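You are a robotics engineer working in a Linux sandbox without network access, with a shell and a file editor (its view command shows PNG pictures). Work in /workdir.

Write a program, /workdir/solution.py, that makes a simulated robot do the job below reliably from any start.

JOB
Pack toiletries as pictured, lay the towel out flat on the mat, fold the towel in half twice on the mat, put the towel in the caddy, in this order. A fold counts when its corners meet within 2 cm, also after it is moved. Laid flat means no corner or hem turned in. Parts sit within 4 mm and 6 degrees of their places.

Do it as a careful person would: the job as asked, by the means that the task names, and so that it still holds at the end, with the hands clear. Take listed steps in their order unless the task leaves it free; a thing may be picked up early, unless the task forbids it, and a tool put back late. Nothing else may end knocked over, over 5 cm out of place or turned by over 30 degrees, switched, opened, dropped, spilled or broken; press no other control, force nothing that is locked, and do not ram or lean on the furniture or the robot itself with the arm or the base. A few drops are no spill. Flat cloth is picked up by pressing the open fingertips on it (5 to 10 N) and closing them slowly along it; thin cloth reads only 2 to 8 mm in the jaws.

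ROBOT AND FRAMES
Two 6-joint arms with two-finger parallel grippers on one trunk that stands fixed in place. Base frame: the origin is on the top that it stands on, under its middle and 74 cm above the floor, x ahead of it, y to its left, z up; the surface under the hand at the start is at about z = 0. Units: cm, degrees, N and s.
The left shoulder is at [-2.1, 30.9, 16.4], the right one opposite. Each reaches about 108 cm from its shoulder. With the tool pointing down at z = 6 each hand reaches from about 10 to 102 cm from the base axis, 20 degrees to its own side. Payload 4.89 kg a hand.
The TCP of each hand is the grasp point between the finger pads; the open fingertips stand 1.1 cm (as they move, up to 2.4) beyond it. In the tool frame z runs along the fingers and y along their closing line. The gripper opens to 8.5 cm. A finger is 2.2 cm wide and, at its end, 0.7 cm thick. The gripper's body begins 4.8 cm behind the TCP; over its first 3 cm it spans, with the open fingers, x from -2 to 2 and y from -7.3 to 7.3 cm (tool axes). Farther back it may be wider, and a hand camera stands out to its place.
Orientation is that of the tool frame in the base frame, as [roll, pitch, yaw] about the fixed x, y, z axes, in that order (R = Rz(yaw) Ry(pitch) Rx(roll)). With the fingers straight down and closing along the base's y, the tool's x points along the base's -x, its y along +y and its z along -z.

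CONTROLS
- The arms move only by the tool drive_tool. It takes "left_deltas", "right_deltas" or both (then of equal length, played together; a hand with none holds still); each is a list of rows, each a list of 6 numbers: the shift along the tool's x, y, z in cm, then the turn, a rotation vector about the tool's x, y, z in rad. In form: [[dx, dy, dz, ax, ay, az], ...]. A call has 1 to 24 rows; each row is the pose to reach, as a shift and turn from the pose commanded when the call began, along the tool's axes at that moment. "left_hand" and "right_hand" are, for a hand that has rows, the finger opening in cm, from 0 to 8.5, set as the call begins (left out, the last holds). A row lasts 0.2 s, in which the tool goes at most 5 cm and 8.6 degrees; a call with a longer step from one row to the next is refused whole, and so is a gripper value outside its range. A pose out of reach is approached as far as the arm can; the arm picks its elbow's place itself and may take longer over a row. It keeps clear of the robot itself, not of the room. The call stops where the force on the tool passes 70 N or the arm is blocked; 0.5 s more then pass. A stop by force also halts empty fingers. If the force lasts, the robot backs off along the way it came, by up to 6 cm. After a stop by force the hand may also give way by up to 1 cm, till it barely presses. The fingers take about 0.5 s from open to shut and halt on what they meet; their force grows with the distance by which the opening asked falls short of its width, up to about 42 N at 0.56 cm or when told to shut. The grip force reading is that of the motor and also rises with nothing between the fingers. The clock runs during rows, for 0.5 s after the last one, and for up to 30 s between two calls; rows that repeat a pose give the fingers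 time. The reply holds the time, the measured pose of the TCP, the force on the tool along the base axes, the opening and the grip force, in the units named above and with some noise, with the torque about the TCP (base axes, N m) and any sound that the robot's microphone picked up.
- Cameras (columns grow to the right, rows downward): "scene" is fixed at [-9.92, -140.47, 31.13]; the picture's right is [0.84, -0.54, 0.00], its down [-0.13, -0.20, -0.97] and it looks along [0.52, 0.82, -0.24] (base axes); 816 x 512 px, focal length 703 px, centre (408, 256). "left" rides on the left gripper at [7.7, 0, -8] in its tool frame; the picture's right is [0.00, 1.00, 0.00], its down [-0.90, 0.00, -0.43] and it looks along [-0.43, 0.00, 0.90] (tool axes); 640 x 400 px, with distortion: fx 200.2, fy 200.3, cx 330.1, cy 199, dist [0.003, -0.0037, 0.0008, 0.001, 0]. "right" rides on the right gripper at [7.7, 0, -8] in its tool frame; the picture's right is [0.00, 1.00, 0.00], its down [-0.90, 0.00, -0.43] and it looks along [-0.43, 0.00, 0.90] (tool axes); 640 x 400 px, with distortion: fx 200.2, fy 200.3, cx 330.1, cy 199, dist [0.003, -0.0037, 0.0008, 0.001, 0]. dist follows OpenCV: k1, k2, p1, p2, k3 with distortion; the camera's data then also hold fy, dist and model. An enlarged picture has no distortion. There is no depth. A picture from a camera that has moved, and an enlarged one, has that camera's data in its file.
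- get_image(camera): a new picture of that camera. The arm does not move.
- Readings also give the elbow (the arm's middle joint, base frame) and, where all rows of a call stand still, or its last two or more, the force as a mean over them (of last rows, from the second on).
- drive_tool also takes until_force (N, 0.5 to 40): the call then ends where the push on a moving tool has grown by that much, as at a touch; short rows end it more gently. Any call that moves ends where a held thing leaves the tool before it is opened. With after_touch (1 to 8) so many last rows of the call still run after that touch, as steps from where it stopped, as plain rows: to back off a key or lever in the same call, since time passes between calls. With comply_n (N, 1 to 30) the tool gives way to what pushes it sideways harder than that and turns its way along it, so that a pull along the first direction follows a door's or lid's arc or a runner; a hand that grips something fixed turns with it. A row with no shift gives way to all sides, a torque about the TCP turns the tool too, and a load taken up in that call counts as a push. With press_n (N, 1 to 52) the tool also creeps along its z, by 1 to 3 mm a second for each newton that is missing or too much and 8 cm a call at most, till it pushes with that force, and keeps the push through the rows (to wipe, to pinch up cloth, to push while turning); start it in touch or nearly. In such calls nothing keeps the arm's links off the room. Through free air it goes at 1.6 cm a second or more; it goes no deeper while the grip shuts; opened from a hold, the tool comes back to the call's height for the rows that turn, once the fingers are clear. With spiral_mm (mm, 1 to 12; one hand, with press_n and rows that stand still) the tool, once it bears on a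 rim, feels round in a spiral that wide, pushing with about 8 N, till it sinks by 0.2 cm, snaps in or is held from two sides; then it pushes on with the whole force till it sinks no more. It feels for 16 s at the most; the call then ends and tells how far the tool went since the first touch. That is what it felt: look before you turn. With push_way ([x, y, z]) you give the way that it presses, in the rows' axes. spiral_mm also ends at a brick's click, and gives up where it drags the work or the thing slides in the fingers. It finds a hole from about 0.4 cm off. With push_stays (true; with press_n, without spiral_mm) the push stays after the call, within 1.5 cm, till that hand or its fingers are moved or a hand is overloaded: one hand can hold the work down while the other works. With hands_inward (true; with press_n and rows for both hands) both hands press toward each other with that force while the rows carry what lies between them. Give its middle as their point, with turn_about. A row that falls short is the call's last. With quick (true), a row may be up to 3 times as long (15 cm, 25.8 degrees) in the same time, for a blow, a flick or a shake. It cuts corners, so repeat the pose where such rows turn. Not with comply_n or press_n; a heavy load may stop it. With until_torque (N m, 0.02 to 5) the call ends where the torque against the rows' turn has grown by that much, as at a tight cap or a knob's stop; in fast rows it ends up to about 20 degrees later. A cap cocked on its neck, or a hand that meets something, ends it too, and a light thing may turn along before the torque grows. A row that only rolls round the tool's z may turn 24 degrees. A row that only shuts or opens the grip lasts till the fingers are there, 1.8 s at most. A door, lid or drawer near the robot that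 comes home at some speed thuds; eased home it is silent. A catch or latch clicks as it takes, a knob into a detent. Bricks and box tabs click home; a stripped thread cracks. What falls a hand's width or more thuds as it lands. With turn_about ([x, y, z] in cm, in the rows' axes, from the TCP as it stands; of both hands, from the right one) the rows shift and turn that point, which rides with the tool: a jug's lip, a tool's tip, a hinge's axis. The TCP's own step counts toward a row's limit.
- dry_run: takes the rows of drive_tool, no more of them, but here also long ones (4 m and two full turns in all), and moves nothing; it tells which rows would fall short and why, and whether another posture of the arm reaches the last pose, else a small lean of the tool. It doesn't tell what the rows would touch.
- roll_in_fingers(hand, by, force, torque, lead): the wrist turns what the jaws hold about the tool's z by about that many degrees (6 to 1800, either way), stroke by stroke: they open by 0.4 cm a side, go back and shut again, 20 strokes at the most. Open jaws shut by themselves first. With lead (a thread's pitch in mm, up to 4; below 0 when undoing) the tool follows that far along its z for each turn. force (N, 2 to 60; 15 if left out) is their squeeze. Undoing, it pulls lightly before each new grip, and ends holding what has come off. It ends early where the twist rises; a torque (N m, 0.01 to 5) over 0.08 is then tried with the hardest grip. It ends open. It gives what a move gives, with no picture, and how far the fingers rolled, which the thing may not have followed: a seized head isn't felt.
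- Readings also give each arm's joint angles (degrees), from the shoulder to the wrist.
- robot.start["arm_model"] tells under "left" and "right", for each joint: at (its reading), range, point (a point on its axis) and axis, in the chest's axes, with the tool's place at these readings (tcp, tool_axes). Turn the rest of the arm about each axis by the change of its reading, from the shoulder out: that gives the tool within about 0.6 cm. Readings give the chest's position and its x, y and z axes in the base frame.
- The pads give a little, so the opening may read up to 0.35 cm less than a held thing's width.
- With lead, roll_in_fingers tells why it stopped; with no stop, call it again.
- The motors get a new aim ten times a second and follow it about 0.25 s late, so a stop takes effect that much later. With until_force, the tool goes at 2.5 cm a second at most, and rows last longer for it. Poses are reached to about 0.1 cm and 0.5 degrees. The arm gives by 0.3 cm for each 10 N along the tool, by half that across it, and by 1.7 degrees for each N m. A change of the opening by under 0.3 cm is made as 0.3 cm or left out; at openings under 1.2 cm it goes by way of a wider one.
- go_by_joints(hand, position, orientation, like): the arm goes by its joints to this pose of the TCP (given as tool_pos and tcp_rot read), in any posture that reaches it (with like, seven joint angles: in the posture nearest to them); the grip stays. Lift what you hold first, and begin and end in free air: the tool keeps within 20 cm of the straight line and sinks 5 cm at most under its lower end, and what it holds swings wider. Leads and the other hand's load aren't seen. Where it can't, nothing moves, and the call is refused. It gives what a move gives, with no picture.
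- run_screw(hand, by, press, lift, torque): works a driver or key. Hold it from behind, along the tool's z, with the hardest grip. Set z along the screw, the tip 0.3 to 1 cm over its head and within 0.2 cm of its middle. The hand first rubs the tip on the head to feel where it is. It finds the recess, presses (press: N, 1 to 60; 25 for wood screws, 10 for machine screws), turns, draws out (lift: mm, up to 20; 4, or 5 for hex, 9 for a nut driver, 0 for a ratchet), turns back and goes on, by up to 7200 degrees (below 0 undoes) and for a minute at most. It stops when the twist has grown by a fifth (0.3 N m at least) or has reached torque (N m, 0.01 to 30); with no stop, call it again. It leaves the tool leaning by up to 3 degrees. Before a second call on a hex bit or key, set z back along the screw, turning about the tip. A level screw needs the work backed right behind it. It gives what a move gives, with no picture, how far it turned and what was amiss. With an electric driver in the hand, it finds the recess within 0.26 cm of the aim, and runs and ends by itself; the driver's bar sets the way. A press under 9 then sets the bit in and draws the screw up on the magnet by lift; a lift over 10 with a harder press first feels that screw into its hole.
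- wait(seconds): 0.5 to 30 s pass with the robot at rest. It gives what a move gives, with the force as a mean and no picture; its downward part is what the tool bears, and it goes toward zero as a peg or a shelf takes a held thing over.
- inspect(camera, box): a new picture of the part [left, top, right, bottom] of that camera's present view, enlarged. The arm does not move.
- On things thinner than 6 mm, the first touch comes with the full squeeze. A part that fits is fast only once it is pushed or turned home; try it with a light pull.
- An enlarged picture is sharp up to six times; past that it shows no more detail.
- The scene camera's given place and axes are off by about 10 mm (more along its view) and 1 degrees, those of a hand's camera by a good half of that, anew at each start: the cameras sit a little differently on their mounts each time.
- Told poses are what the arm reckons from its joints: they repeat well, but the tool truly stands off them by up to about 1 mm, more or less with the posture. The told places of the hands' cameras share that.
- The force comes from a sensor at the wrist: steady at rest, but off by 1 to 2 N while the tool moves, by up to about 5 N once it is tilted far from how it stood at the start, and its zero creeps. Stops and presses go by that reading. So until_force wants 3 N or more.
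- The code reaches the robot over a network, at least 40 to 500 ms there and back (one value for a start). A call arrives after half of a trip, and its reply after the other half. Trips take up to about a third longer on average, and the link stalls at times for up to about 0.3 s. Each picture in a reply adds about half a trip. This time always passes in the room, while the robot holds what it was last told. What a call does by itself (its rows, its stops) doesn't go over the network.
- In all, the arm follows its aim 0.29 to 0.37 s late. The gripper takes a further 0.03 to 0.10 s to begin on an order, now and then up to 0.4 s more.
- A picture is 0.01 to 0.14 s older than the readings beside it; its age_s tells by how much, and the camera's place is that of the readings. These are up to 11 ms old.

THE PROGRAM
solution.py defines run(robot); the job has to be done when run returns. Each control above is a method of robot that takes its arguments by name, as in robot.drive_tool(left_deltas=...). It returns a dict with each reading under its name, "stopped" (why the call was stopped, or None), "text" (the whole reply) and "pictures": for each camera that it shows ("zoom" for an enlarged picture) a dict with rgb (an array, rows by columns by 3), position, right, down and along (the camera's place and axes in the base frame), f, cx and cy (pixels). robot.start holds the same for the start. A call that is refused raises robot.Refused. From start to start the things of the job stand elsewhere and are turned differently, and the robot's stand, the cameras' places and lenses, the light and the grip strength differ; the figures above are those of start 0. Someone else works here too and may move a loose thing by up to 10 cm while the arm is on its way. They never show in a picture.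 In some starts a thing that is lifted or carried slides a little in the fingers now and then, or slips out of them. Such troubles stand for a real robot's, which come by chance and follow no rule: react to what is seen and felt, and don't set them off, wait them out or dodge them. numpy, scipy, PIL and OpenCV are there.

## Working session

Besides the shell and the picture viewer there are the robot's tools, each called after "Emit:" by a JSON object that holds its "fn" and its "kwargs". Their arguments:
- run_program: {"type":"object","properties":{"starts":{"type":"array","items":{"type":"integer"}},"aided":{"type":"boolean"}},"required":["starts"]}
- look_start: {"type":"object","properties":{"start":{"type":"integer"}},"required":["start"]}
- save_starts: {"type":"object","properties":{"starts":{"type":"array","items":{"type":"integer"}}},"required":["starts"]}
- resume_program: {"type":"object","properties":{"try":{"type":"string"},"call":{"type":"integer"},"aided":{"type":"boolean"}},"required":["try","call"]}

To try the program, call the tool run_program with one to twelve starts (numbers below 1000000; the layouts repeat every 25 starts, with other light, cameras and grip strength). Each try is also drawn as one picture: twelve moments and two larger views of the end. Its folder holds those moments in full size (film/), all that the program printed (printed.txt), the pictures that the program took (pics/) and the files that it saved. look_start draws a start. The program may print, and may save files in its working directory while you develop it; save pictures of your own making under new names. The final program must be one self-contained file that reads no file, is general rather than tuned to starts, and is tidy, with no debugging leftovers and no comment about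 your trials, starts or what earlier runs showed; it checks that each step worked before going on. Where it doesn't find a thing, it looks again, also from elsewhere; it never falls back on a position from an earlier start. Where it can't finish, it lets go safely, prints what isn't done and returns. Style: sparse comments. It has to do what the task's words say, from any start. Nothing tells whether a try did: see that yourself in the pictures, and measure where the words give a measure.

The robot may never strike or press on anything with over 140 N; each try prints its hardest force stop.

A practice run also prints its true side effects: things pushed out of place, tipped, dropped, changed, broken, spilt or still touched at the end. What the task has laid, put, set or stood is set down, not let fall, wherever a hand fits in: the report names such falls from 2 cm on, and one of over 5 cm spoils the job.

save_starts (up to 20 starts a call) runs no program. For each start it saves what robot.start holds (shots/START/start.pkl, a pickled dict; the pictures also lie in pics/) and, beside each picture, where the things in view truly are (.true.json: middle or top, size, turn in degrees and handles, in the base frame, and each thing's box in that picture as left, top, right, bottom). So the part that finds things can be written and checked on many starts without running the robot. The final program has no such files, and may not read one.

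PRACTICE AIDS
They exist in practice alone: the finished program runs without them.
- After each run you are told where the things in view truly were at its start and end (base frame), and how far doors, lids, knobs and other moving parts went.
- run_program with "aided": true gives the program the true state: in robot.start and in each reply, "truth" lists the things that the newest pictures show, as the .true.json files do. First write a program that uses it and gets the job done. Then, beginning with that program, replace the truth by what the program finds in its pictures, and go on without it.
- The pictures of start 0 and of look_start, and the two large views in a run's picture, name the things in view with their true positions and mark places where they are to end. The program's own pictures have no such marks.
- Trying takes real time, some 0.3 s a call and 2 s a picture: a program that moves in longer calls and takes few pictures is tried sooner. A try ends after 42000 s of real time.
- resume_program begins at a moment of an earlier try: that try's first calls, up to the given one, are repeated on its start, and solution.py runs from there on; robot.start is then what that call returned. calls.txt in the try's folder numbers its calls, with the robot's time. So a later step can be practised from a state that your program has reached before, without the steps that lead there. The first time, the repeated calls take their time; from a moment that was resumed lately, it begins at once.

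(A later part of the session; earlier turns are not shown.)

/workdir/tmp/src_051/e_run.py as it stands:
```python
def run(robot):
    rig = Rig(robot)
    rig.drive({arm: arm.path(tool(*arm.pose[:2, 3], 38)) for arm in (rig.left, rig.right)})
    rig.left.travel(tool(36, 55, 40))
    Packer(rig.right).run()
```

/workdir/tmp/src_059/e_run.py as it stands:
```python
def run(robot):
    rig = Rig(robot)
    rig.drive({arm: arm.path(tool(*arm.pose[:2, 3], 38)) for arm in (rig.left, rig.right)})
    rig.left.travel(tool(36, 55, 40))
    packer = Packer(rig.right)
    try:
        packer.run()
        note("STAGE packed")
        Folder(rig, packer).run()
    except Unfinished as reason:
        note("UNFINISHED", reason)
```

```bash
cd /workdir && cat src/a_core.py && cat src/c_pack.py
```

```text
"""Packs the toiletries, lays the towel on the mat, folds it twice and puts it in the caddy.

Lengths are in cm and angles in degrees. A pose is a 4 x 4 matrix in the base frame.
"""
from dataclasses import dataclass

import cv2
import numpy as np
from numpy.linalg import inv, norm
from scipy.ndimage import gaussian_filter1d, map_coordinates
from scipy.spatial import ConvexHull
from scipy.spatial.transform import Rotation


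class Unfinished(Exception):
    """A step of the job can't be brought to its end."""


class Setback(Exception):
    """One attempt at a step went wrong; the step may be tried again."""


def expect(condition):
    if not condition:
        raise Setback


# ---------------------------------------------------------------- geometry

DOWN = np.diag([-1.0, 1.0, -1.0, 1.0])
CAMERA_OFFSET = 7.7


def frame(x=0.0, y=0.0, z=0.0, yaw=0.0, pitch=0.0, roll=0.0):
    pose = np.eye(4)
    pose[:3, :3] = Rotation.from_euler("xyz", [roll, pitch, yaw], degrees=True).as_matrix()
    pose[:3, 3] = x, y, z
    return pose


def tool(x, y, z, yaw=0.0):
    """Fingers down; at yaw 0 they close along y and the camera is on the robot's side."""
    return frame(x, y, z, yaw) @ DOWN


def spot(pose):
    return pose[:3, 3].copy()


def bearing(vector):
    return np.degrees(np.arctan2(vector[1], vector[0]))


def heading(pose):
    return wrap(bearing(pose[:, 1]) - 90)


def wrap(angle, period=360):
    return (angle + period / 2) % period - period / 2


def unit(vector):
    return np.asarray(vector) / (norm(vector, axis=-1, keepdims=True) + 1e-12)


def shifted(pose, x=0.0, y=0.0, z=0.0):
    return frame(x, y, z) @ pose


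def at_height(pose, z):
    return shifted(pose, z=z - pose[2, 3])


def turned(pose, turn):
    """The pose turned in its place by a rotation vector in base axes."""
    pose = pose.copy()
    pose[:3, :3] = Rotation.from_rotvec(turn, degrees=True).as_matrix() @ pose[:3, :3]
    return pose


def offset(values):
    return turned(frame(*values[:3]), values[3:6])


def turn_between(a, b):
    return Rotation.from_matrix(b[:3, :3] @ a[:3, :3].T).as_rotvec(degrees=True)


def nearest_turn(pose, yaw):
    """Of a pose and its half turn, the one that heads nearer to this yaw."""
    return pose if abs(wrap(heading(pose) - yaw)) <= 90 else pose @ frame(yaw=180)


def tilt(pose):
    return np.degrees(np.arccos(np.clip(pose[2, 2], -1, 1)))


def apart(a, b):
    return norm(spot(a) - spot(b))


def apply(pose, points):
    return np.asarray(points) @ pose[:3, :3].T + pose[:3, 3]


def line(a, b, step=4.0):
    shift, turn = spot(b) - spot(a), turn_between(a, b)
    rows = int(max(norm(shift) / step, norm(turn) / 7.5)) + 1
    return [turned(shifted(a, *shift * k), turn * k) for k in np.arange(1, rows + 1) / rows]


def block(length, width, bottom, top, corner=0.0, edge=0.0):
    """Points that span a box with rounded upright corners and rounded level edges."""
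    points = []
    for lean in np.radians([0, 30, 60, 90] if edge else [0]):
        radius, inset = corner - edge * (1 - np.cos(lean)), edge * (1 - np.sin(lean))
        for angle in np.radians(np.arange(0, 91, 15) if corner else [0]):
            x = length / 2 - corner + radius * np.cos(angle)
            y = width / 2 - corner + radius * np.sin(angle)
            points += [(i * x, j * y, z) for i in (-1, 1) for j in (-1, 1)
                       for z in (bottom + inset, top - inset)]
    return np.array(points)


def tip_reach(opening):
    """How far the fingertips stand beyond the TCP."""
    return 2.4 - 0.018 * opening ** 2


def hand_shape(opening):
    """Convex pieces of the gripper in the tool frame."""
    tip, inner = tip_reach(opening), opening / 2
    pad = [(x, y, z) for x in (-1.1, 1.1)
           for y, z in ((inner, tip), (inner + 0.7, tip), (inner, tip - 3.8), (inner + 2, tip - 3.8))]
    link = [(x, y, z) for x in (-1.9, 1.9)
            for y, z in ((inner + 0.3, tip - 3.8), (inner + 3, tip - 4.5), (inner + 3, -7.5), (0, -7))]
    palm = block(7.5, 7.5, -15, -6.5, 3.7)
    return [np.array(piece) * (1, side, 1) for piece in (pad, link) for side in (-1, 1)] + [
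        np.vstack([palm, block(4, 6, -5, -4.8)])]


# ---------------------------------------------------------------- motion

class Rig:
    """The robot, its two arms and their latest readings."""

    def __init__(self, robot):
        self.robot = robot
        self.readings = dict(robot.start)
        self.left, self.right = Arm(self, "left", 1), Arm(self, "right", -1)
        self.clicks = 0

    def drive(self, paths, opening=None, **options):
        """Plays each arm's list of poses, all together; tells whether they ran to their end."""
        rows = max(map(len, paths.values()))
        paths = {arm: [arm.pose] + path + path[-1:] * (rows - len(path)) for arm, path in paths.items()}
        for first in range(0, rows, 24):
            call = dict(options)
            for arm, path in paths.items():
                steps = inv(path[first]) @ np.array(path[first + 1:first + 25])
                turns = Rotation.from_matrix(steps[:, :3, :3]).as_rotvec()
                call[f"{arm.name}_deltas"] = np.hstack([steps[:, :3, 3], turns]).round(5).tolist()
                if opening is not None and first == 0:
                    call[f"{arm.name}_hand"] = float(opening)
            self.readings = self.robot.drive_tool(**call)
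            self.clicks += "snap" in str(self.readings.get("heard"))
            if self.readings["stopped"] or "out of reach" in self.readings["text"]:
                return False
        return True


class Arm:
    NEAREST = 26.0

    def __init__(self, rig, name, side):
        self.rig, self.name, self.side = rig, name, side
        self.foot = np.array([6.0, 42.0 * side])
        self.mount, self.cast = np.eye(4), None

    def reading(self, key):
        return self.rig.readings[f"{self.name}_{key}"]

    @property
    def pose(self):
        return frame(*self.reading("tool_pos"), *self.reading("tcp_rot")[::-1])

    @property
    def opening(self):
        return self.reading("opening")

    def path(self, *poses, step=4.0):
        ends = [self.pose, *poses]
        return [pose for a, b in zip(ends, poses) for pose in line(a, b, step)]

    def move(self, *poses, step=4.0, **options):
        return self.rig.drive({self: self.path(*poses, poses[-1], step=step)}, **options)

    def stay(self, rows=1, **options):
        return self.rig.drive({self: [self.pose] * rows}, **options)

    def rise(self, by, **options):
        """Backs off upward. After a press the aim lies deeper than the hand, so this comes first."""
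        return self.move(shifted(self.pose, z=by), **options)

    def route(self, goal, height):
        """A path up to a free height, around the arm's own foot and down to the goal."""
        start = self.pose
        ends = [at_height(pose, max(height, pose[2, 3])) for pose in (start, goal)]
        keep = min(29, *(norm(pose[:2, 3] - self.foot) for pose in ends))
        middle = []
        for pose in line(*ends, 3.8):
            outward = pose[:2, 3] - self.foot
            middle.append(shifted(pose, *unit(outward) * max(0, keep - norm(outward))))
        return self.path(ends[0], *middle, goal, step=4.6) + [goal]

    def travel(self, goal, height=14.5, **options):
        if not any(self.rig.drive({self: self.route(goal, level)}, **options) for level in (height, height + 6)):
            raise Unfinished(f"the {self.name} arm was stopped on its way")

    def is_holding(self):
        return self.opening > 0.25 and self.reading("grip_force") > 8

    def put_down(self):
        self.move(at_height(self.pose, 0), step=0.4, until_force=4)
        self.stay(opening=min(8.5, self.opening + 1.6))

    def within_reach(self, pose):
        """Close to its own foot the arm gets down only with the wrist leaning outward."""
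        outward = pose[:2, 3] - self.foot
        lean = np.clip(3 * (self.NEAREST - norm(outward)), 0, 30)
        return turned(pose, lean * unit([-outward[1], outward[0], 0]))

    def look(self, at=None):
        """A picture of the hand's camera: its whole view, or the part around a point."""
        box = [0, 0, 640, 400]
        if at is not None:
            x, y, z = apply(inv(self.pose @ frame(CAMERA_OFFSET, 0, -8, pitch=-25.6)), at)
            left = int(np.clip(110 + 200 * y / z, 0, 200))
            top = int(np.clip(62 - 200 * x / z, 0, 125))
            box = [left, top, left + 440, top + 275]
        return View(self, self.rig.robot.inspect(camera=self.name, box=box)["pictures"]["zoom"])


# ---------------------------------------------------------------- packing

def upper_frame(part, pose):
    """A frame in the part's middle, z along its most upright axis and y across a width that the
    jaws can take, and the part's size along that frame's axes."""
    up = np.argmax(abs(pose[2, :3]))
    across = next(axis for axis in (1, 0, 2) if axis != up and part.size[axis] < 7.5)
    y, z = pose[:3, across], pose[:3, up] * np.sign(pose[2, up])
    middle = pose @ frame(z=part.size[2] / 2)
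    middle[:3, :3] = np.transpose([np.cross(y, z), y, z])
    return nearest_turn(middle, -45), part.size[[3 - up - across, across, up]]


def is_hollow(view, part, pose):
    """Tells an open side, with its shaded inner walls, from a plain top."""
    middle, size = upper_frame(part, pose)
    steps = np.linspace(-1, 1, 24) * (0.32 if part is CAP else 0.43)
    grid = np.stack(np.meshgrid(steps, steps, [0.5]), -1)[:, :, 0] * size
    shade = view.sample(view.log[..., 1], apply(middle, grid))
    note("hollow", part.name, 100 * np.percentile(abs(shade - cv2.GaussianBlur(shade, (0, 0), 2)), 60))
    return np.percentile(abs(shade - cv2.GaussianBlur(shade, (0, 0), 2)), 60) > 0.025


def by_label(views, pose):
    """The bottle's pose, turned so that its label is on its -y side."""
    side, view = max(((apply(inv(pose), spot(view.camera))[1], view) for view in views), key=lambda s: abs(s[0]))
    face = [(x, 1.4 * np.sign(side), z) for x in (-1, 0, 1) for z in (3.2, 4, 4.8)]
    labelled = view.sample(view.mask(PURPLE), apply(pose, face)).mean() < 0.5
    return pose if labelled == (side < 0) else pose @ frame(yaw=180)


def posture(part, sightings, rough):
    """The pose that explains the sightings best: upright, else leaning or lying."""
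    def misfit(pose):
        return np.mean([s.misfit(pose) + 3 * max(0, 0.9 - s.agreement(pose)) for s in sightings])

    upright = min((fit(sightings, rough @ frame(z=0.4, yaw=yaw), UPRIGHT) for yaw in (0, 90)), key=misfit)
    note("upright", part.name, upright, misfit(upright))
    if misfit(upright) < 0.8:
        return upright
    guesses = [rough @ frame(0, 0, 2, yaw, *lean) @ frame(z=-part.size[2] / 2)
               for yaw in (0, 90, 180, 270) for lean in ((0, 0), (35, 0), (0, 35), (90, 0), (0, 90))]
    other = min((fit(sightings, guess, ANYHOW) for guess in guesses), key=misfit)
    note("other", other, tilt(other), misfit(other))
    if misfit(other) > 0.75 * misfit(upright) or abs(wrap(tilt(other), 180)) < {BOTTLE: 15, CAP: 45}.get(part, 4):
        return upright
    if part is CAP:
        half = frame(z=part.size[2] / 2)
        return frame(*spot(other @ half), bearing(other[:, 2]), 90) @ inv(half)
    return other


class Packer:
    """Puts the five parts into the caddy with one hand, in the leaflet's order."""

    LOOK_HEIGHT = 14.5
    CARRY_HEIGHT = 4.6

    def __init__(self, arm):
        self.arm = arm
        self.caddy = None
        self.poses = {}
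        self.handled = set()

    def run(self):
        self.find_caddy()
        for part in PARTS:
            for _ in range(16):
                try:
                    self.pack(part)
                    break
                except Setback:
                    note("SETBACK", where())
                    self.back_off()
            else:
                raise Unfinished(f"the {part.name} would not go into its place")

    def pack(self, part):
        sightings = self.find(part)
        if tilt(self.poses[part]) > 1 or self.is_cramped(part):
            self.resettle(part)
            raise Setback
        self.place(part, self.pick(part, sightings))
        expect(self.is_seated(part, self.look_down_on(spot(self.seat(part)))))

    def check(self):
        """The lid and the cap, on top of the rest, show whether all is still in place."""
        for part in (LID, CAP):
            if not self.is_seated(part, self.look_down_on(spot(self.seat(part)))):
                raise Unfinished(f"the {part.name} has left its place")

    def back_off(self):
        if self.arm.is_holding():
            self.arm.put_down()
        self.arm.rise(max(1, self.LOOK_HEIGHT - self.arm.pose[2, 3]), step=2)

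    def seat(self, part):
        return self.caddy @ frame(*part.seat, -90)

    # finding

    def find_caddy(self):
        """Finds the caddy, calibrates the hand's camera on it and notes where the parts stand."""
        arm = self.arm
        for y in (-45, -80, -15) * 2:
            arm.travel(tool(34, y, 40), 38)
            for guess, sighting in arm.look().candidates(CADDY):
                guess = fit([sighting], guess, ON_LEVEL)
                if sighting.agreement(guess) < 0.7:
                    continue
                x, y, _ = spot(guess)
                views = []
                for pose in (tool(39, y + 12, 24), tool(40, y + 10, 22, -160), tool(x + 11, y, 14.5, -90)):
                    arm.travel(pose, 22)
                    views.append(arm.look(apply(pose, (8, 0, 20))))
                    guess = fit([views[-1].sighting(CADDY, guess)], guess, ON_LEVEL)
                found, gap = calibrate(arm, views, {CADDY: guess})
                note("calibrated", gap, found[CADDY])
                if gap < 0.6:
                    self.caddy = min((found[CADDY], found[CADDY] @ frame(yaw=180)), key=lambda pose: views[0].sample(
                        views[0].log[..., 2], apply(pose, [BOTTLE.seat]))[0])
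                    for view in views[:2]:
                        self.notice(view, PARTS)
                    return
                arm.mount = np.eye(4)
        raise Unfinished("the caddy was not found")

    def follow_caddy(self, view):
        """Tells how far the caddy has moved since it was last seen."""
        before = self.caddy
        for _ in range(2):
            self.caddy = fit([view.sighting(CADDY, self.caddy)], self.caddy, ON_LEVEL)
        return norm(apply(before, DISH.seat) - apply(self.caddy, DISH.seat))

    def notice(self, view, parts):
        """Keeps the places of those parts that the picture shows standing upright."""
        for part in parts:
            for rough, sighting in view.candidates(part):
                pose = max((fit([sighting], rough @ frame(z=0.4, yaw=yaw), ON_LEVEL) for yaw in (0, 90)),
                           key=sighting.agreement)
                if sighting.agreement(pose) > 0.75 and self.may_be(part, view, pose):
                    self.poses[part] = pose

    def may_be(self, part, view, pose):
        """The dish and its lid have one colour and size; once handled, either may have turned over."""
        if part.colour is not GREEN:
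            return True
        if part not in self.handled:
            return is_hollow(view, part, pose) == (part is DISH)
        twin = self.poses.get(LID if part is DISH else DISH)
        return twin is None or apart(twin, pose) > 1 or is_hollow(view, part, pose) == (part is DISH)

    def look_down_on(self, point, aside=(0, 2)):
        x, y = np.clip(point[0] + aside[0], 31, 50), point[1] + aside[1] - CAMERA_OFFSET
        self.arm.travel(tool(x, y, self.LOOK_HEIGHT, -90))
        return self.arm.look(point)

    def whereabouts(self, part):
        """Where the part was last seen, then where its colour shows from elsewhere."""
        if part in self.poses:
            yield self.poses[part]
        y = self.caddy[1, 3]
        for lookout in (tool(38, y + 6, 26, -90), tool(40, y + 18, 28), tool(39, y, 30), tool(39, y + 38, 30),
                        tool(34, y + 14, 30, -150)):
            self.arm.travel(lookout, opening=8.5)
            view = self.arm.look(apply(lookout, (8, 0, 20)))
            self.follow_caddy(view)
            yield from (rough for rough, _ in view.candidates(part))

    def find(self, part):
        """Measures the part's pose from two sides and returns the sightings."""
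        for place in self.whereabouts(part):
            above = self.look_down_on(spot(place))
            for rough, first in sorted(above.candidates(part), key=lambda found: apart(found[0], place)):
                aside = self.look_down_on(spot(rough), (-7 if rough[0, 3] > 38 else 7, 9))
                for _, second in sorted(aside.candidates(part), key=lambda found: apart(found[0], rough))[:1]:
                    pose = posture(part, [first, second], rough)
                    if min(first.agreement(pose), second.agreement(pose)) < 0.6 or not self.may_be(part, above, pose):
                        continue
                    if part is BOTTLE:
                        pose = by_label([above, aside], pose)
                    elif abs(tilt(pose) - 90) > 40:
                        right_side_up = part is SOAP or is_hollow(above, part, pose) == (part is DISH)
                        pose = pose if right_side_up == (tilt(pose) < 90) else pose @ frame(z=part.size[2], roll=180)
                    if PARTS.index(part) < PARTS.index(BOTTLE):
                        self.notice(aside, [BOTTLE])
                    self.poses[part] = pose
                    return [first, second]
        raise Unfinished(f"the {part.name} was not found")

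    def is_seated(self, part, view):
        self.follow_caddy(view)
        seat = self.seat(part)
        seen = view.sighting(part, seat)
        pose = fit([seen], seat, ON_LEVEL)
        note("seated", part.name, spot(pose) - spot(seat), turn_between(seat, pose), seen.agreement(pose), seen.misfit(pose), self.caddy)
        return apart(pose, seat) < 0.4 and seen.agreement(pose) > 0.8 and \
            (part is CAP or norm(turn_between(seat, pose)) < 5)

    # handling

    def grasp(self, part):
        pose = nearest_turn(self.poses[part], -45)
        x, y, z = spot(pose)
        tips = tool(x, y, z + part.grip_height, -90 if part is CAP else heading(pose))
        return self.arm.within_reach(tips) @ frame(z=-tip_reach(part.grip_width))

    def is_cramped(self, part):
        """The dish's low rim gives no hold to a leaning hand."""
        return part is DISH and tilt(self.grasp(part) @ DOWN) > 2 and not self.is_in_bay(self.poses[part])

    def pick(self, part, sightings):
        """Takes hold of an upright part after a last close look; returns its pose in the tool frame."""
        arm = self.arm
        rise = part.size[2] - part.grip_height + 1.5
        hover = shifted(self.grasp(part), z=rise)
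        arm.travel(at_height(hover, self.LOOK_HEIGHT), opening=part.grip_width + 1.6)
        expect(arm.move(hover, until_force=8))
        sightings = [*sightings, arm.look(spot(self.poses[part])).sighting(part, self.poses[part])]
        pose = fit(sightings, self.poses[part], UPRIGHT)
        note("close", pose, np.array([(s.misfit(pose), s.agreement(pose)) for s in sightings]))
        expect(apart(pose, self.poses[part]) < 0.5 and sightings[-1].agreement(pose) > 0.75)
        self.poses[part] = pose
        grasp = self.grasp(part)
        self.grip(part, part.grip_width, shifted(grasp, z=rise - 0.7), grasp)
        x, _, z = apply(inv(arm.pose), spot(pose))
        squared = nearest_turn(frame(*apply(arm.pose, (x, 0, z)), heading(arm.pose)),
                               heading(pose if part is BOTTLE else arm.pose))
        return inv(arm.pose) @ squared

    def grip(self, part, width, *way):
        arm = self.arm
        self.handled.add(part)
        if not arm.move(*way, until_force=6) and apart(arm.pose, way[-1]) > 0.5:
            self.make_room(part)
            raise Setback
        if not arm.stay(2, opening=width - 0.7) or abs(arm.opening - width) > 0.5:
            arm.stay(opening=min(8.5, width + 2.5))
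            raise Setback

    def make_room(self, part):
        """A finger has landed on something: slides the part away from that side by its top."""
        arm = self.arm
        arm.stay(4, press_n=6)
        moment, across = arm.reading("moment"), arm.pose[:2, 1]
        away = across * np.sign(across @ (moment[1], -moment[0]))
        note("blocked", moment, away)
        arm.rise(4, step=1)
        middle, size = upper_frame(part, self.poses[part])
        if size[2] < 5:
            top = arm.within_reach(tool(*apply(middle, (0, 0, size[2] / 2)), heading(arm.pose)))
            top = top @ frame(z=-tip_reach(0))
            arm.move(shifted(top, z=3), opening=0, until_force=6)
            arm.move(shifted(top, z=-2), step=0.4, until_force=4)
            arm.move(shifted(arm.pose, *2.5 * away), step=0.4, press_n=3)

    def carry(self, part, held, goal, height):
        """Carries the part low over the table, on the robot's side of the standing bottle."""
        arm = self.arm
        start = arm.pose @ held
        stops = [at_height(start, max(height, start[2, 3] + 1.5)), at_height(goal, height)]
        if BOTTLE in self.poses and BOTTLE not in self.handled and not self.is_in_bay(start):
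            lane = self.poses[BOTTLE][0, 3] - 9.5
            stops[1:1] = [shifted(pose, x=min(0, lane - pose[0, 3])) for pose in stops]
        stops.append(at_height(goal, max(height, goal[2, 3])))
        stops[1:] = map(arm.within_reach, stops[1:])
        arrived = arm.move(*(pose @ inv(held) for pose in stops), step=1.6)
        self.poses[part] = at_height(arm.pose @ held, 0.4)
        expect(arrived)

    def is_in_bay(self, pose):
        x, y, _ = apply(inv(self.caddy), spot(pose))
        return -17 < x < 7.5 and abs(y) < 9

    def resettle(self, part):
        """Lays a leaning or lying part in the empty towel bay; from there, turns it up by a quarter."""
        arm, pose = self.arm, self.poses[part]
        middle, size = upper_frame(part, pose)
        goal = self.caddy @ frame(0.5, 3, 0.4 + size[2] / 2, -90)
        lean, height = 0, size[2] / 2 + (2 if self.is_in_bay(middle) and tilt(middle) < 8 else self.CARRY_HEIGHT)
        if part is CAP and tilt(pose) > 135:
            middle = frame(*spot(middle), -90)
        elif tilt(middle) < 12:
            middle = frame(*spot(middle), heading(middle))
        if part is BOTTLE and middle[:3, 0] @ pose[:3, 2] < -0.7:
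            goal = goal @ frame(3, yaw=150)
        elif tilt(pose) > 60 and apart(middle, goal) < 2 and norm(turn_between(middle, goal)) < 20:
            goal = self.caddy @ frame(0.5, -5, 0.4 + size[0] / 2, -90, -90)
            lean, height = 52, norm(size[::2]) / 2 + 1.5
        depth = min(size[2] / 2 - (1.3 if lean else 0.6), 2)
        grasp = middle @ DOWN @ frame(0.3 * bool(lean), 0, depth, pitch=lean)
        grasp = (grasp if lean else arm.within_reach(grasp)) @ frame(z=-tip_reach(size[1]))
        note("resettle", part.name, middle, size, lean, goal)
        arm.travel(at_height(grasp, self.LOOK_HEIGHT), opening=min(8.5, size[1] + 2))
        self.grip(part, size[1], shifted(grasp, z=3), grasp)
        self.carry(part, inv(arm.pose) @ middle, goal, height)
        arm.put_down()
        arm.move(arm.pose @ frame(z=-5), step=1)

    def place(self, part, held):
        arm, clicks = self.arm, self.arm.rig.clicks
        above = max(self.CARRY_HEIGHT, part.seat[2] + 2.2) - part.seat[2]
        for _ in range(4):
            self.carry(part, held, self.caddy @ frame(2.7, 2, self.CARRY_HEIGHT, -90), self.CARRY_HEIGHT)
            view = arm.look()
            if self.follow_caddy(view) < 1:
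                break
        goal = self.seat(part) @ inv(self.slid(view, part, held))
        note("slid", spot(self.slid(view, part, held)) - spot(held), self.caddy)
        expect(arm.move(at_height(arm.pose, goal[2, 3] + above), shifted(goal, z=above), step=1.6))
        arm.move(shifted(goal, z=-0.3), step=0.3, until_force=5)
        for way in ({}, {}, {"spiral_mm": 3}):
            expect(arm.reading("grip_force") > 8)
            arm.stay(6, press_n=12, **way)
            note("press", spot(arm.pose) - spot(goal))
            if arm.rig.clicks > clicks or arm.pose[2, 3] < goal[2, 3] + 0.3 or \
                    (arm.pose @ self.slid(arm.look(), part, held))[2, 3] < part.seat[2] + 0.25:
                break
        else:
            expect(arm.rise(2.5, step=0.5))
            expect(arm.move(arm.within_reach(shifted(self.poses[part], z=above)) @ inv(held), step=1.6))
            raise Setback
        self.poses[part] = self.seat(part)
        arm.stay(opening=part.grip_width + 0.8)
        arm.rise(part.size[2] - part.grip_height + 2.5, step=2)
        if part.clicks and arm.rig.clicks == clicks:
            self.press_home(part)

    def slid(self, view, part, held):
        """The part's pose in the tool frame, as far as it has slid down between the fingers."""
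        pose = self.arm.pose @ held
        sunk = pose[2, 3] - fit([view.sighting(part, pose)], pose, SLID_DOWN)[2, 3]
        return held @ frame(z=-sunk) if sunk > 0.25 else held

    def press_home(self, part):
        arm, clicks = self.arm, self.arm.rig.clicks
        top = self.seat(part) @ frame(z=part.size[2] + tip_reach(0)) @ DOWN
        arm.stay(opening=0)
        arm.move(shifted(top, z=0.8), shifted(top, z=-0.5), step=0.3, until_force=5)
        note("top", spot(arm.pose) - spot(top))
        expect(abs(arm.pose[2, 3] - top[2, 3] - 0.2) < 0.5)
        for force in (20, 35, 52, 52):
            arm.stay(4, press_n=force)
            note("push", spot(arm.pose) - spot(top))
            if arm.rig.clicks > clicks:
                break
        home = arm.rig.clicks > clicks or arm.pose[2, 3] < top[2, 3] + 0.15
        arm.rise(4, step=2)
        expect(home)
```

```bash
cd /workdir && cat src/d_towel.py src/e_run.py
```

```text
# ---------------------------------------------------------------- the towel

CORNERS = np.array([(-1, 1), (-1, -1), (1, -1), (1, 1)])


class Towel:
    """The towel as one picture shows it. Places are (x, y) in a frame that lies on the table."""

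    def __init__(self, view, base, level=0.5):
        self.view, self.base, self.level = view, base, level
        self.area = self.patch()
        contours, _ = cv2.findContours(self.area, cv2.RETR_EXTERNAL, cv2.CHAIN_APPROX_NONE)
        expect(contours)
        self.pixels = np.vstack(contours)[:, 0]

    def patch(self):
        """The teal stripes and the white between them, which is brighter and warmer than the mat."""
        view = self.view
        teal = view.mask(TEAL) & view.silhouette([block(56, 90, 0, 0)], frame(30.5, self.base[1, 3] + 8))
        away = cv2.distanceTransform(1 - teal, cv2.DIST_L2, 3)
        whiteness = cv2.GaussianBlur(view.log @ np.float32([2, 1, -2]), (0, 0), 0.8)
        plain = view.neutral & (view.hand == 0) & (away > 3)
        expect((plain & (away < 12)).sum() > 100)
        bright = np.percentile(whiteness[plain & (away < 12)], 85)
        dark = np.percentile(whiteness[plain & (away < 70)], 25)
        white = view.neutral & (whiteness > bright - np.clip(0.55 * (bright - dark), 0.3, 0.7))
        blend = (away < 5) & (abs(wrap(view.hue - TEAL.hue)) < TEAL.spread) & (view.saturation > 0.28)
        mask = cv2.morphologyEx(teal | (white | blend) & (view.hand == 0), cv2.MORPH_CLOSE, np.ones((7, 7)))
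        count, labels = cv2.connectedComponents(cv2.morphologyEx(mask, cv2.MORPH_OPEN, np.ones((3, 3))))
        shares = np.bincount(labels[teal > 0], minlength=count)
        return ((labels > 0) & (shares[labels] > 0.1 * teal.sum())).astype(np.uint8)

    def centred(self):
        """The same in the towel's own frame, at the height that its folds give it."""
        _, sides, yaw = cv2.minAreaRect(self.outline().astype(np.float32))
        self.base = self.base @ frame(yaw=wrap(yaw + 90 * np.argmin(sides), 180))
        self.level = (0.5, 1.0, 1.8)[self.folds]
        corners = self.corners
        self.base = self.base @ frame(*corners.mean(0), 0, bearing(CORNERS[:, 1] @ corners) - 90)
        return self

    def is_cut_off(self):
        return self.area.sum() > self.area[1:-1, 1:-1].sum()

    def outline(self, level=None):
        return apply(inv(self.base), self.view.ground(self.pixels, level or self.level))[:, :2]

    def corner(self, ahead, left):
        points = self.outline()
        return points[np.argmax(points @ (ahead, left))]

    @property
    def corners(self):
        return np.array([self.corner(*signs) for signs in CORNERS])

    @property
    def ends(self):
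        return norm(self.corners[[0, 1]] - self.corners[[3, 2]], axis=1)

    @property
    def edges(self):
        return norm(self.corners[[0, 3]] - self.corners[[1, 2]], axis=1)

    @property
    def folds(self):
        return 0 if self.ends.max() > 20 else 1 if self.edges.max() > 35 else 2

    def width(self, left):
        """During the first fold: from a near corner to the crease, just inside the towel's end."""
        inward = (self.corner(-1, left) - self.outline(1.2)) * (-1, left)
        return inward[abs(inward[:, 1] - 4) < 2, 0].max(initial=0)

    def shortfall(self):
        """During the second fold: by how much the upper half will end short, told by its first stripe."""
        across, along = np.arange(2, 5), np.arange(27, 10, -0.05)
        grid = np.stack(np.meshgrid(across, along, [2.8]), -1)[:, :, 0] + (*self.corner(-1, -1), 0)
        cloth, teal = (self.view.sample(mask, apply(self.base, grid)).sum(1) > 1
                       for mask in (self.area, self.area & self.view.mask(TEAL)))
        crease, stripe = along[np.argmax(cloth)], along[1 + np.argmax(teal[:-1] > teal[1:])]
        return 1.32 * (stripe - 17.8) - 0.65 * (crease - 21.8)

    def from_above(self, image):
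        """The image around the towel, a millimetre to the pixel; rows run along y."""
        grid = np.meshgrid(np.arange(-20, 20, 0.1), np.arange(-28, 28, 0.1), [self.level], indexing="ij")
        return self.view.sample(image, apply(self.base, np.stack(grid, -1)[:, :, 0]))

    def bare_end(self):
        """Folded twice: how much of the lower half's white end shows beyond the upper half's teal one."""
        white, teal = (self.from_above(mask)[160:240].argmax(1)
                       for mask in (self.area, self.area & self.view.mask(TEAL)))
        return np.percentile(teal - white, 90) / 10

    def is_smooth(self):
        """The stripes' edges run straight across, unless a hem is turned in."""
        inner = cv2.erode(self.from_above(self.area), np.ones((31, 31))) > 0
        stripes = self.from_above(self.view.log[..., 1] - self.view.log[..., 0])
        across, along = np.abs(np.gradient(cv2.GaussianBlur(stripes, (0, 0), 1.5)))
        edges = inner & (np.hypot(across, along) > 0.04)
        note("jog", 100 * (edges & (across > along)).sum() / (1 + edges.sum()))
        return (edges & (across > along)).sum() < 0.02 * edges.sum()


def arc(start, end, height):
    """Points along a half ellipse."""
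    angles = np.linspace(0, np.pi, 21)[1:, None]
    return start + np.subtract(end, start) * (1 - np.cos(angles)) / 2 + np.sin(angles) * (0, 0, height)


def lower_tip(base, x, z, lean, opening=1.5):
    """A hand that leans out along a frame's x, its lower fingertip at this place in the frame."""
    return base @ frame(x, 0, z, 0, lean) @ tool(-opening / 2, 0, tip_reach(opening), 90)


class Folder:
    """Lays the towel on the mat, folds it twice and puts it in the caddy.

    Points are those of the fingertips, in the frame that the towel had at the last overview.
    """

    LEANING_REACH = 9.0

    def __init__(self, rig, packer):
        self.rig, self.packer = rig, packer
        self.mat = self.towel = self.near = self.far = None

    def run(self):
        self.find_mat()
        for turn in range(14):
            try:
                if self.advance(self.overview(), turn):
                    return
            except Setback:
                note("SETBACK", where())
                self.let_go()
        raise Unfinished("the towel would not lie as it should")

    def advance(self, towel, turn):
        """Takes the step that the towel's state calls for; tells whether it is in the caddy."""
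        ends, edges = towel.ends, towel.edges
        note("sides", ends, edges, inv(self.mat) @ towel.base)
        if towel.folds == 0:
            note("STAGE flat")
            if self.slide_to(3, 1.8, 3):
                pass
            elif ends.min() > 26.3 and edges.min() > 42.3 and towel.is_smooth():
                self.fold_once()
            else:
                self.smooth()
        elif towel.folds == 1:
            note("STAGE once")
            if self.slide_to(-1.5, 4.5, 10):
                pass
            elif not towel.is_smooth():
                self.turn_hem_out(towel.corners, 3 * (turn % 2))
            elif ends.max() < 15 and edges.max() < 46.3:
                self.fold_twice()
            else:
                raise Unfinished("the corners of the first fold don't meet")
        else:
            note("STAGE twice", towel.bare_end())
            if towel.bare_end() > 2.5:
                self.turn_end_out(towel.corner(-1, -1))
            elif ends.max() < 17 and edges.max() < 25:
                return self.stow()
            else:
                raise Unfinished("the corners of the second fold don't meet")
        return False

    # finding

    def find_mat(self):
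        """Finds the mat with the right hand's camera and calibrates the left hand's camera on it."""
        left, right = self.rig.left, self.rig.right
        for y in (min(self.packer.caddy[1, 3] + 55, 5), -30, 0, -55):
            right.travel(tool(40, y, 32), 22, opening=8.5)
            views = [right.look()]
            for rough, sighting in views[0].candidates(MAT):
                pose = fit([sighting], nearest_turn(rough @ frame(yaw=90), 0), ON_LEVEL)
                if sighting.agreement(pose) > 0.8 and sighting.misfit(pose) < 2:
                    self.mat = pose
            if self.mat is not None:
                break
        else:
            raise Unfinished("the mat was not found")
        y = self.mat[1, 3]
        note("mat", self.mat)
        self.park(right)
        for pose in (tool(42, y + 20, 16, -90), tool(41, y + 4, 26), tool(42, y + 2, 22, 70)):
            left.travel(pose, 26)
            views.append(left.look())
        found, gap = calibrate(left, views, {MAT: self.mat})
        note("left calibrated", gap, found[MAT], spot(left.mount), turn_between(np.eye(4), left.mount))
        self.near, self.far = (left, right) if y > 2 else (right, left)

    def park(self, arm):
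        y = self.mat[1, 3]
        arm.travel(tool(36, max(y + 50, 45), 32) if arm.side > 0 else tool(40, min(y - 45, -45), 28), 26)

    def overview(self):
        self.park(self.far)
        middle = self.mat @ frame(0, 4)
        for _ in range(3):
            self.near.travel(tool(np.clip(middle[0, 3] + 3, 33, 45), middle[1, 3], 28), 22, opening=8.5)
            self.towel = Towel(self.near.look(spot(middle)), self.mat).centred()
            if not self.towel.is_cut_off():
                break
            middle = self.towel.base
        return self.towel

    def look(self, arm):
        return Towel(arm.look(), self.towel.base, self.towel.level)

    def look_closely(self, arm, signs):
        """A corner's place as seen from where the hand is; it must lie where the overview showed it."""
        corner = self.look(arm).corner(*signs)
        note("closely", corner, corner - self.towel.corner(*signs))
        expect(norm(corner - self.towel.corner(*signs)) < 1.5)
        return corner

    # moving

    def tips(self, arm, point, turn, opening):
        """With a turn of 90 the jaws close along x and the camera is on the outer side."""
        return arm.within_reach(self.towel.base @ tool(*point, -turn * arm.side)) @ frame(z=-tip_reach(opening))

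    def approach(self, points, turn, opening):
        for arm in (self.near, self.far):
            if arm in points:
                arm.travel(self.tips(arm, points[arm], turn, opening), 22, opening=opening)

    def move(self, ways, turn, opening, step=4.0):
        """Moves the fingertips of each hand through its points, all hands together."""
        poses = {arm: [self.tips(arm, point, turn, opening) for point in way] for arm, way in ways.items()}
        paths = {arm: arm.path(*way, way[-1], step=step) for arm, way in poses.items()}
        expect(self.rig.drive(paths, opening=opening or None))

    def touch(self, places, level, turn, opening):
        self.move({arm: [(*place, level + 4), (*place, level + 1.2)] for arm, place in places.items()}, turn, opening, 3)
        for arm in places:
            arm.move(shifted(arm.pose, z=-3), step=0.4, until_force=3.5)

    def lift(self, arms, by):
        return self.rig.drive({arm: arm.path(*[shifted(arm.pose, z=by)] * 2) for arm in arms})

    @property
    def bite(self):
        """The opening from which a pinch takes all layers."""
        return 6 if self.towel.folds else 4.8

    def pinch(self, places, turn):
        """Presses the open fingertips on the cloth and closes them along it."""
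        self.touch(places, self.towel.level, turn, self.bite)
        self.rig.drive({arm: [arm.pose] * 2 for arm in places}, opening=0, press_n=7)
        self.lift(places, 0.6)
        if not self.has_all_layers(places):
            self.give_back(places)

    def has_all_layers(self, arms):
        return all(arm.opening > (0.29, 0.63)[self.towel.folds] for arm in arms)

    def give_back(self, arms):
        """Spreads out again what the fingers have bunched up."""
        for share in (0, 0.4, 0.7, 1):
            self.rig.drive({arm: [arm.pose] * 4 for arm in arms}, opening=share * self.bite, press_n=7)
        raise Setback

    def let_go(self):
        arms = (self.near, self.far)
        self.rig.drive({arm: [arm.pose] for arm in arms}, opening=4.8)
        self.lift(arms, 4)

    # laying out

    def slide_to(self, ahead, slack, skew):
        """Unless the towel lies about there on the mat, both hands draw it there."""
        goal = self.mat @ frame(ahead, 0.5)
        if apart(goal, self.towel.base) < slack and abs(heading(goal) - heading(self.towel.base)) < skew:
            return False
        left = 13 if self.towel.folds else 7
        self.draw({self.rig.left: (0, left), self.rig.right: (0, left - 26.5)}, goal, 90)
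        return True

    def draw(self, places, goal, turn):
        """Slides the towel to the goal under fingertips that press on it."""
        shift = goal @ inv(self.towel.base)
        self.approach({arm: (*place, 7) for arm, place in places.items()}, turn, 7.5)
        self.touch(places, self.towel.level, turn, 7.5)
        self.rig.drive({arm: arm.path(*[shift @ arm.pose] * 2, step=1.2) for arm in places}, press_n=5)
        self.lift(places, 5)

    def smooth(self):
        """Strokes from the middle out past the corners, just above the cloth."""
        arms = (self.near, self.far)
        self.approach({arm: (0, 11 * arm.side, 6) for arm in arms}, 0, 1.5)
        for ahead in (-1, 1):
            stroke = np.array([(3, 11, 4), (3, 11, 0.9), (14, 22, 0.9), (14, 22, 4)])
            self.move({arm: stroke * (ahead * arm.side, arm.side, 1) for arm in arms}, 0, 1.5, 1.5)

    # folding

    def fold_once(self):
        """Both hands bring the far corners onto the near ones, a little to the right of them:
        the second fold shifts the inner layers back."""
        towel, arms = self.towel, (self.near, self.far)
        self.approach({arm: (*towel.corner(1, arm.side) - (6, 7 * arm.side), 5) for arm in arms}, 90, self.bite)
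        grips = {arm: self.look_closely(arm, (1, arm.side)) - (2.75, 2.4 * arm.side) for arm in arms}
        self.pinch(grips, 90)
        holds = {self.rig.left: (6.3, -2.95), self.rig.right: (7.05, 1.55)}

        def aim(arm, hand):
            held = self.look(arm)
            corner, width = held.corner(-1, arm.side), held.width(arm.side)
            note("WIDTH", arm.name[0], hand - corner, width)
            goal = corner + holds[arm]
            return corner, goal + (0.6 * (hand[0] - 2 * (width - 13.5) - goal[0]), 0)

        ends = {arm: towel.corner(-1, arm.side) + holds[arm] + (2, 0) for arm in arms}
        corners = self.bring_over(grips, ends, aim, 90, (0.8, 3.1, 6))
        self.let_go()
        self.turn_hem_out([corners[self.rig.left], corners[self.rig.right]])

    def fold_twice(self):
        """One hand brings the left end onto the right one."""
        towel, arm = self.towel, self.near
        self.approach({arm: (*towel.corner(-1, 1) + (7, -4.2), 6)}, 0, self.bite)
        grip = self.look_closely(arm, (-1, 1)) + (6.9, -4.2)
        self.pinch({arm: grip}, 0)

        def aim(arm, hand):
            held = self.look(arm)
            corner = held.corner(-1, -1)
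            note("WIDTH", hand - corner, held.shortfall())
            return corner, corner + (6.65, np.clip(hand[1] - corner[1] - 0.85 * held.shortfall(), 8, 12.5))

        corners = self.bring_over({arm: grip}, {arm: towel.corner(-1, -1) + (7, 12.4)}, aim, 0, (1.2, 5.1, 9))
        self.let_go()
        self.turn_end_out(corners[arm])

    def bring_over(self, grips, ends, aim, turn, heights):
        """Swings the held edge over and swings again till the crease lies right.

        aim tells, for a hand at a place, the corner that it goes to and where the hand should be.
        """
        low, high, bow = heights
        ways = {arm: arc((*grips[arm], low), (*end, high), bow) for arm, end in ends.items()}
        self.move(ways, turn, 0)
        if not self.has_all_layers(ways):
            self.move({arm: [*way[::-1], (*grips[arm], low)] for arm, way in ways.items()}, turn, 0)
            self.give_back(ways)
        for _ in range(5):
            aims = {arm: aim(arm, way[-1, :2]) for arm, way in ways.items()}
            shifts = {arm: np.append(aims[arm][1] - way[-1, :2], 0) for arm, way in ways.items()}
            error = max(map(norm, shifts.values()))
            if error > 5:
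                break
            back = 7 if error > 0.35 else 1
            self.move({arm: [*way[:-back - 1:-1], *way[-back:] + shifts[arm]] for arm, way in ways.items()}, turn, 0)
            ways = {arm: way + shifts[arm] for arm, way in ways.items()}
            if back == 1:
                break
        return {arm: corner for arm, (corner, _) in aims.items()}

    def turn_hem_out(self, corners, inset=0):
        """A hem that was pinched from above falls back on the fold; the fingers catch its edge and lift it over."""
        stroke = [(11.3, 7), (11.3, 2.3), (10.3, 1.5), (6.8, 1.5), (5.5, 2.4), (4, 2.9), (0.5, 2.9), (0.5, 6)]
        starts = {self.rig.left: corners[0] - (0, 7.7 + inset), self.rig.right: corners[1] + (0, 6.5 + inset)}
        self.rake({arm: [(x + ahead, y, z) for ahead, z in stroke] for arm, (x, y) in starts.items()}, 0, 8)

    def turn_end_out(self, corner):
        stroke = [(17, 8), (15.5, 3), (9, 2.8), (6.5, 3.8), (3, 4), (3, 8)]
        self.rake({self.near: [(*corner + (6.5, left), z) for left, z in stroke]}, 90, 5.5)

    def rake(self, ways, turn, opening):
        if any(arm.pose[2, 3] > 16 for arm in ways):
            self.approach({arm: way[0] for arm, way in ways.items()}, turn, opening)
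        self.move({arm: way[:1] for arm, way in ways.items()}, turn, opening)
        self.move(ways, turn, opening, 0.9)

    # stowing

    def stow(self):
        """Hanging would shift the layers, so the right hand leads the towel into the bay by its crease."""
        arm, place = self.rig.right, self.towel.base
        self.park(self.rig.left)
        for _ in range(8):
            arm.travel(arm.within_reach(place @ tool(0, 1, 19, 90)), opening=7.5)
            view = arm.look()
            if apart(place, self.bay) < 15:
                self.packer.follow_caddy(view)
            self.towel = Towel(view, place).centred()
            place = self.towel.base
            distance, skew = apart(place, self.bay), norm(turn_between(place, self.bay))
            note("STAGE stow", inv(self.bay) @ place, self.towel.corners, REL("seen", place))
            if distance < 1.3 and skew < 8:
                note("STAGE stowed")
                return True
            if distance < 9 and skew < 45:
                place = self.bay
                self.draw({arm: (0, 0)}, place, 90)
            elif place[1, 3] > self.LEANING_REACH:
                place = frame(34, self.LEANING_REACH - 1.5, 0, 5)
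                self.draw({arm: (0, 0)}, place, 90)
            else:
                if self.take_crease():
                    place = self.lead_in()
                arm.stay(2, opening=4)
                arm.move(arm.pose @ frame(z=-6), step=1)
        raise Unfinished("the towel would not go into the caddy")

    @property
    def bay(self):
        return self.packer.caddy @ frame(-4.7, 0, 0, -90)

    def take_crease(self):
        """Gets one finger under the round crease and shuts the other on it; tells whether four layers are held."""
        arm, outline = self.rig.right, self.towel.outline()
        crease = self.towel.base @ frame(0, outline[abs(outline[:, 0]) < 1.5, 1].max(), 0, 90)
        arm.travel(lower_tip(crease, 3, 3, 45, 6), 9, opening=6)
        arm.move(lower_tip(crease, 1, 0.65, 45, 6), lower_tip(crease, -1.6, 0.65, 45, 6), step=0.4)
        for opening, *place in ((4, -1.6, 0.8, 45), (2.5, -1.8, 1, 38), (0, -2.2, 1.3, 25)):
            arm.move(lower_tip(crease, *place, max(opening, 1.5)), opening=opening)
        arm.move(lower_tip(crease, -2.5, 3, 25), step=0.4)
        note(REL(f"pinched {arm.opening}", self.towel.base))
        return arm.opening > 0.7

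    def lead_in(self):
        """The towel's open end stays down like a sledge: it is swung round, drawn over the rim and swung square.
        Returns about where the towel lies in the end."""
        arm, sledge = self.rig.right, self.towel.base @ frame(0, -4.5, 0, 90)
        for share, lean in ((0.35, 25), (1, 0)):
            goal = self.packer.caddy @ frame(-7.8, yaw=6)
            way = spot(goal) - spot(sledge)
            swing = [frame(*spot(sledge), yaw) for yaw in np.linspace(heading(sledge), bearing(way), 3)]
            sledge = shifted(swing[-1], *share * way)
            if not self.lead([*swing, sledge], lean):
                break
            note(REL(f"led {share}", sledge @ frame(yaw=-90)))
            if share < 1:
                self.packer.follow_caddy(arm.look())
                note("caddy", self.packer.caddy)
        else:
            self.lead([sledge, goal], 0)
        crease = frame(*apply(arm.pose, (0, 0, tip_reach(1)))[:2], 0, heading(arm.pose) - 90)
        arm.move(arm.within_reach(lower_tip(crease, 2.7, 3.8, 10)), step=1)
        return crease @ frame(-5, yaw=-90)

    def lead(self, stops, lean):
        """Takes the sledge through these poses while the hand comes upright from its lean."""
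        arm = self.rig.right
        way = [pose for a, b in zip(stops, stops[1:]) for pose in line(a, b, 1.4)]
        return arm.move(*(arm.within_reach(lower_tip(pose, 12, 8.5, max(0, lean - 2 * row)))
                          for row, pose in enumerate(way)), step=1.7)


# ---------------------------------------------------------------- the job

def withdraw(arm):
    """Sets down what the hand may still hold and takes the hand clear."""
    if arm.is_holding():
        arm.put_down()
    arm.rise(max(1, 28 - arm.pose[2, 3]), step=2)


def run(robot):
    rig = Rig(robot)
    packer = Packer(rig.right)
    to_do = "packing the toiletries; laying out, folding and stowing the towel"
    try:
        rig.drive({arm: arm.path(tool(*arm.pose[:2, 3], 38)) for arm in (rig.left, rig.right)})
        rig.left.travel(tool(36, 55, 40))
        packer.run()
        note("STAGE packed")
        to_do = "laying out, folding and stowing the towel"
        Folder(rig, packer).run()
        to_do = "packing the toiletries"
        packer.check()
    except (Unfinished, robot.Refused) as reason:
        note("UNFINISHED", reason)
        print(f"Not done: {to_do} ({reason}).")
    for arm in (rig.right, rig.left):
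        withdraw(arm)
```

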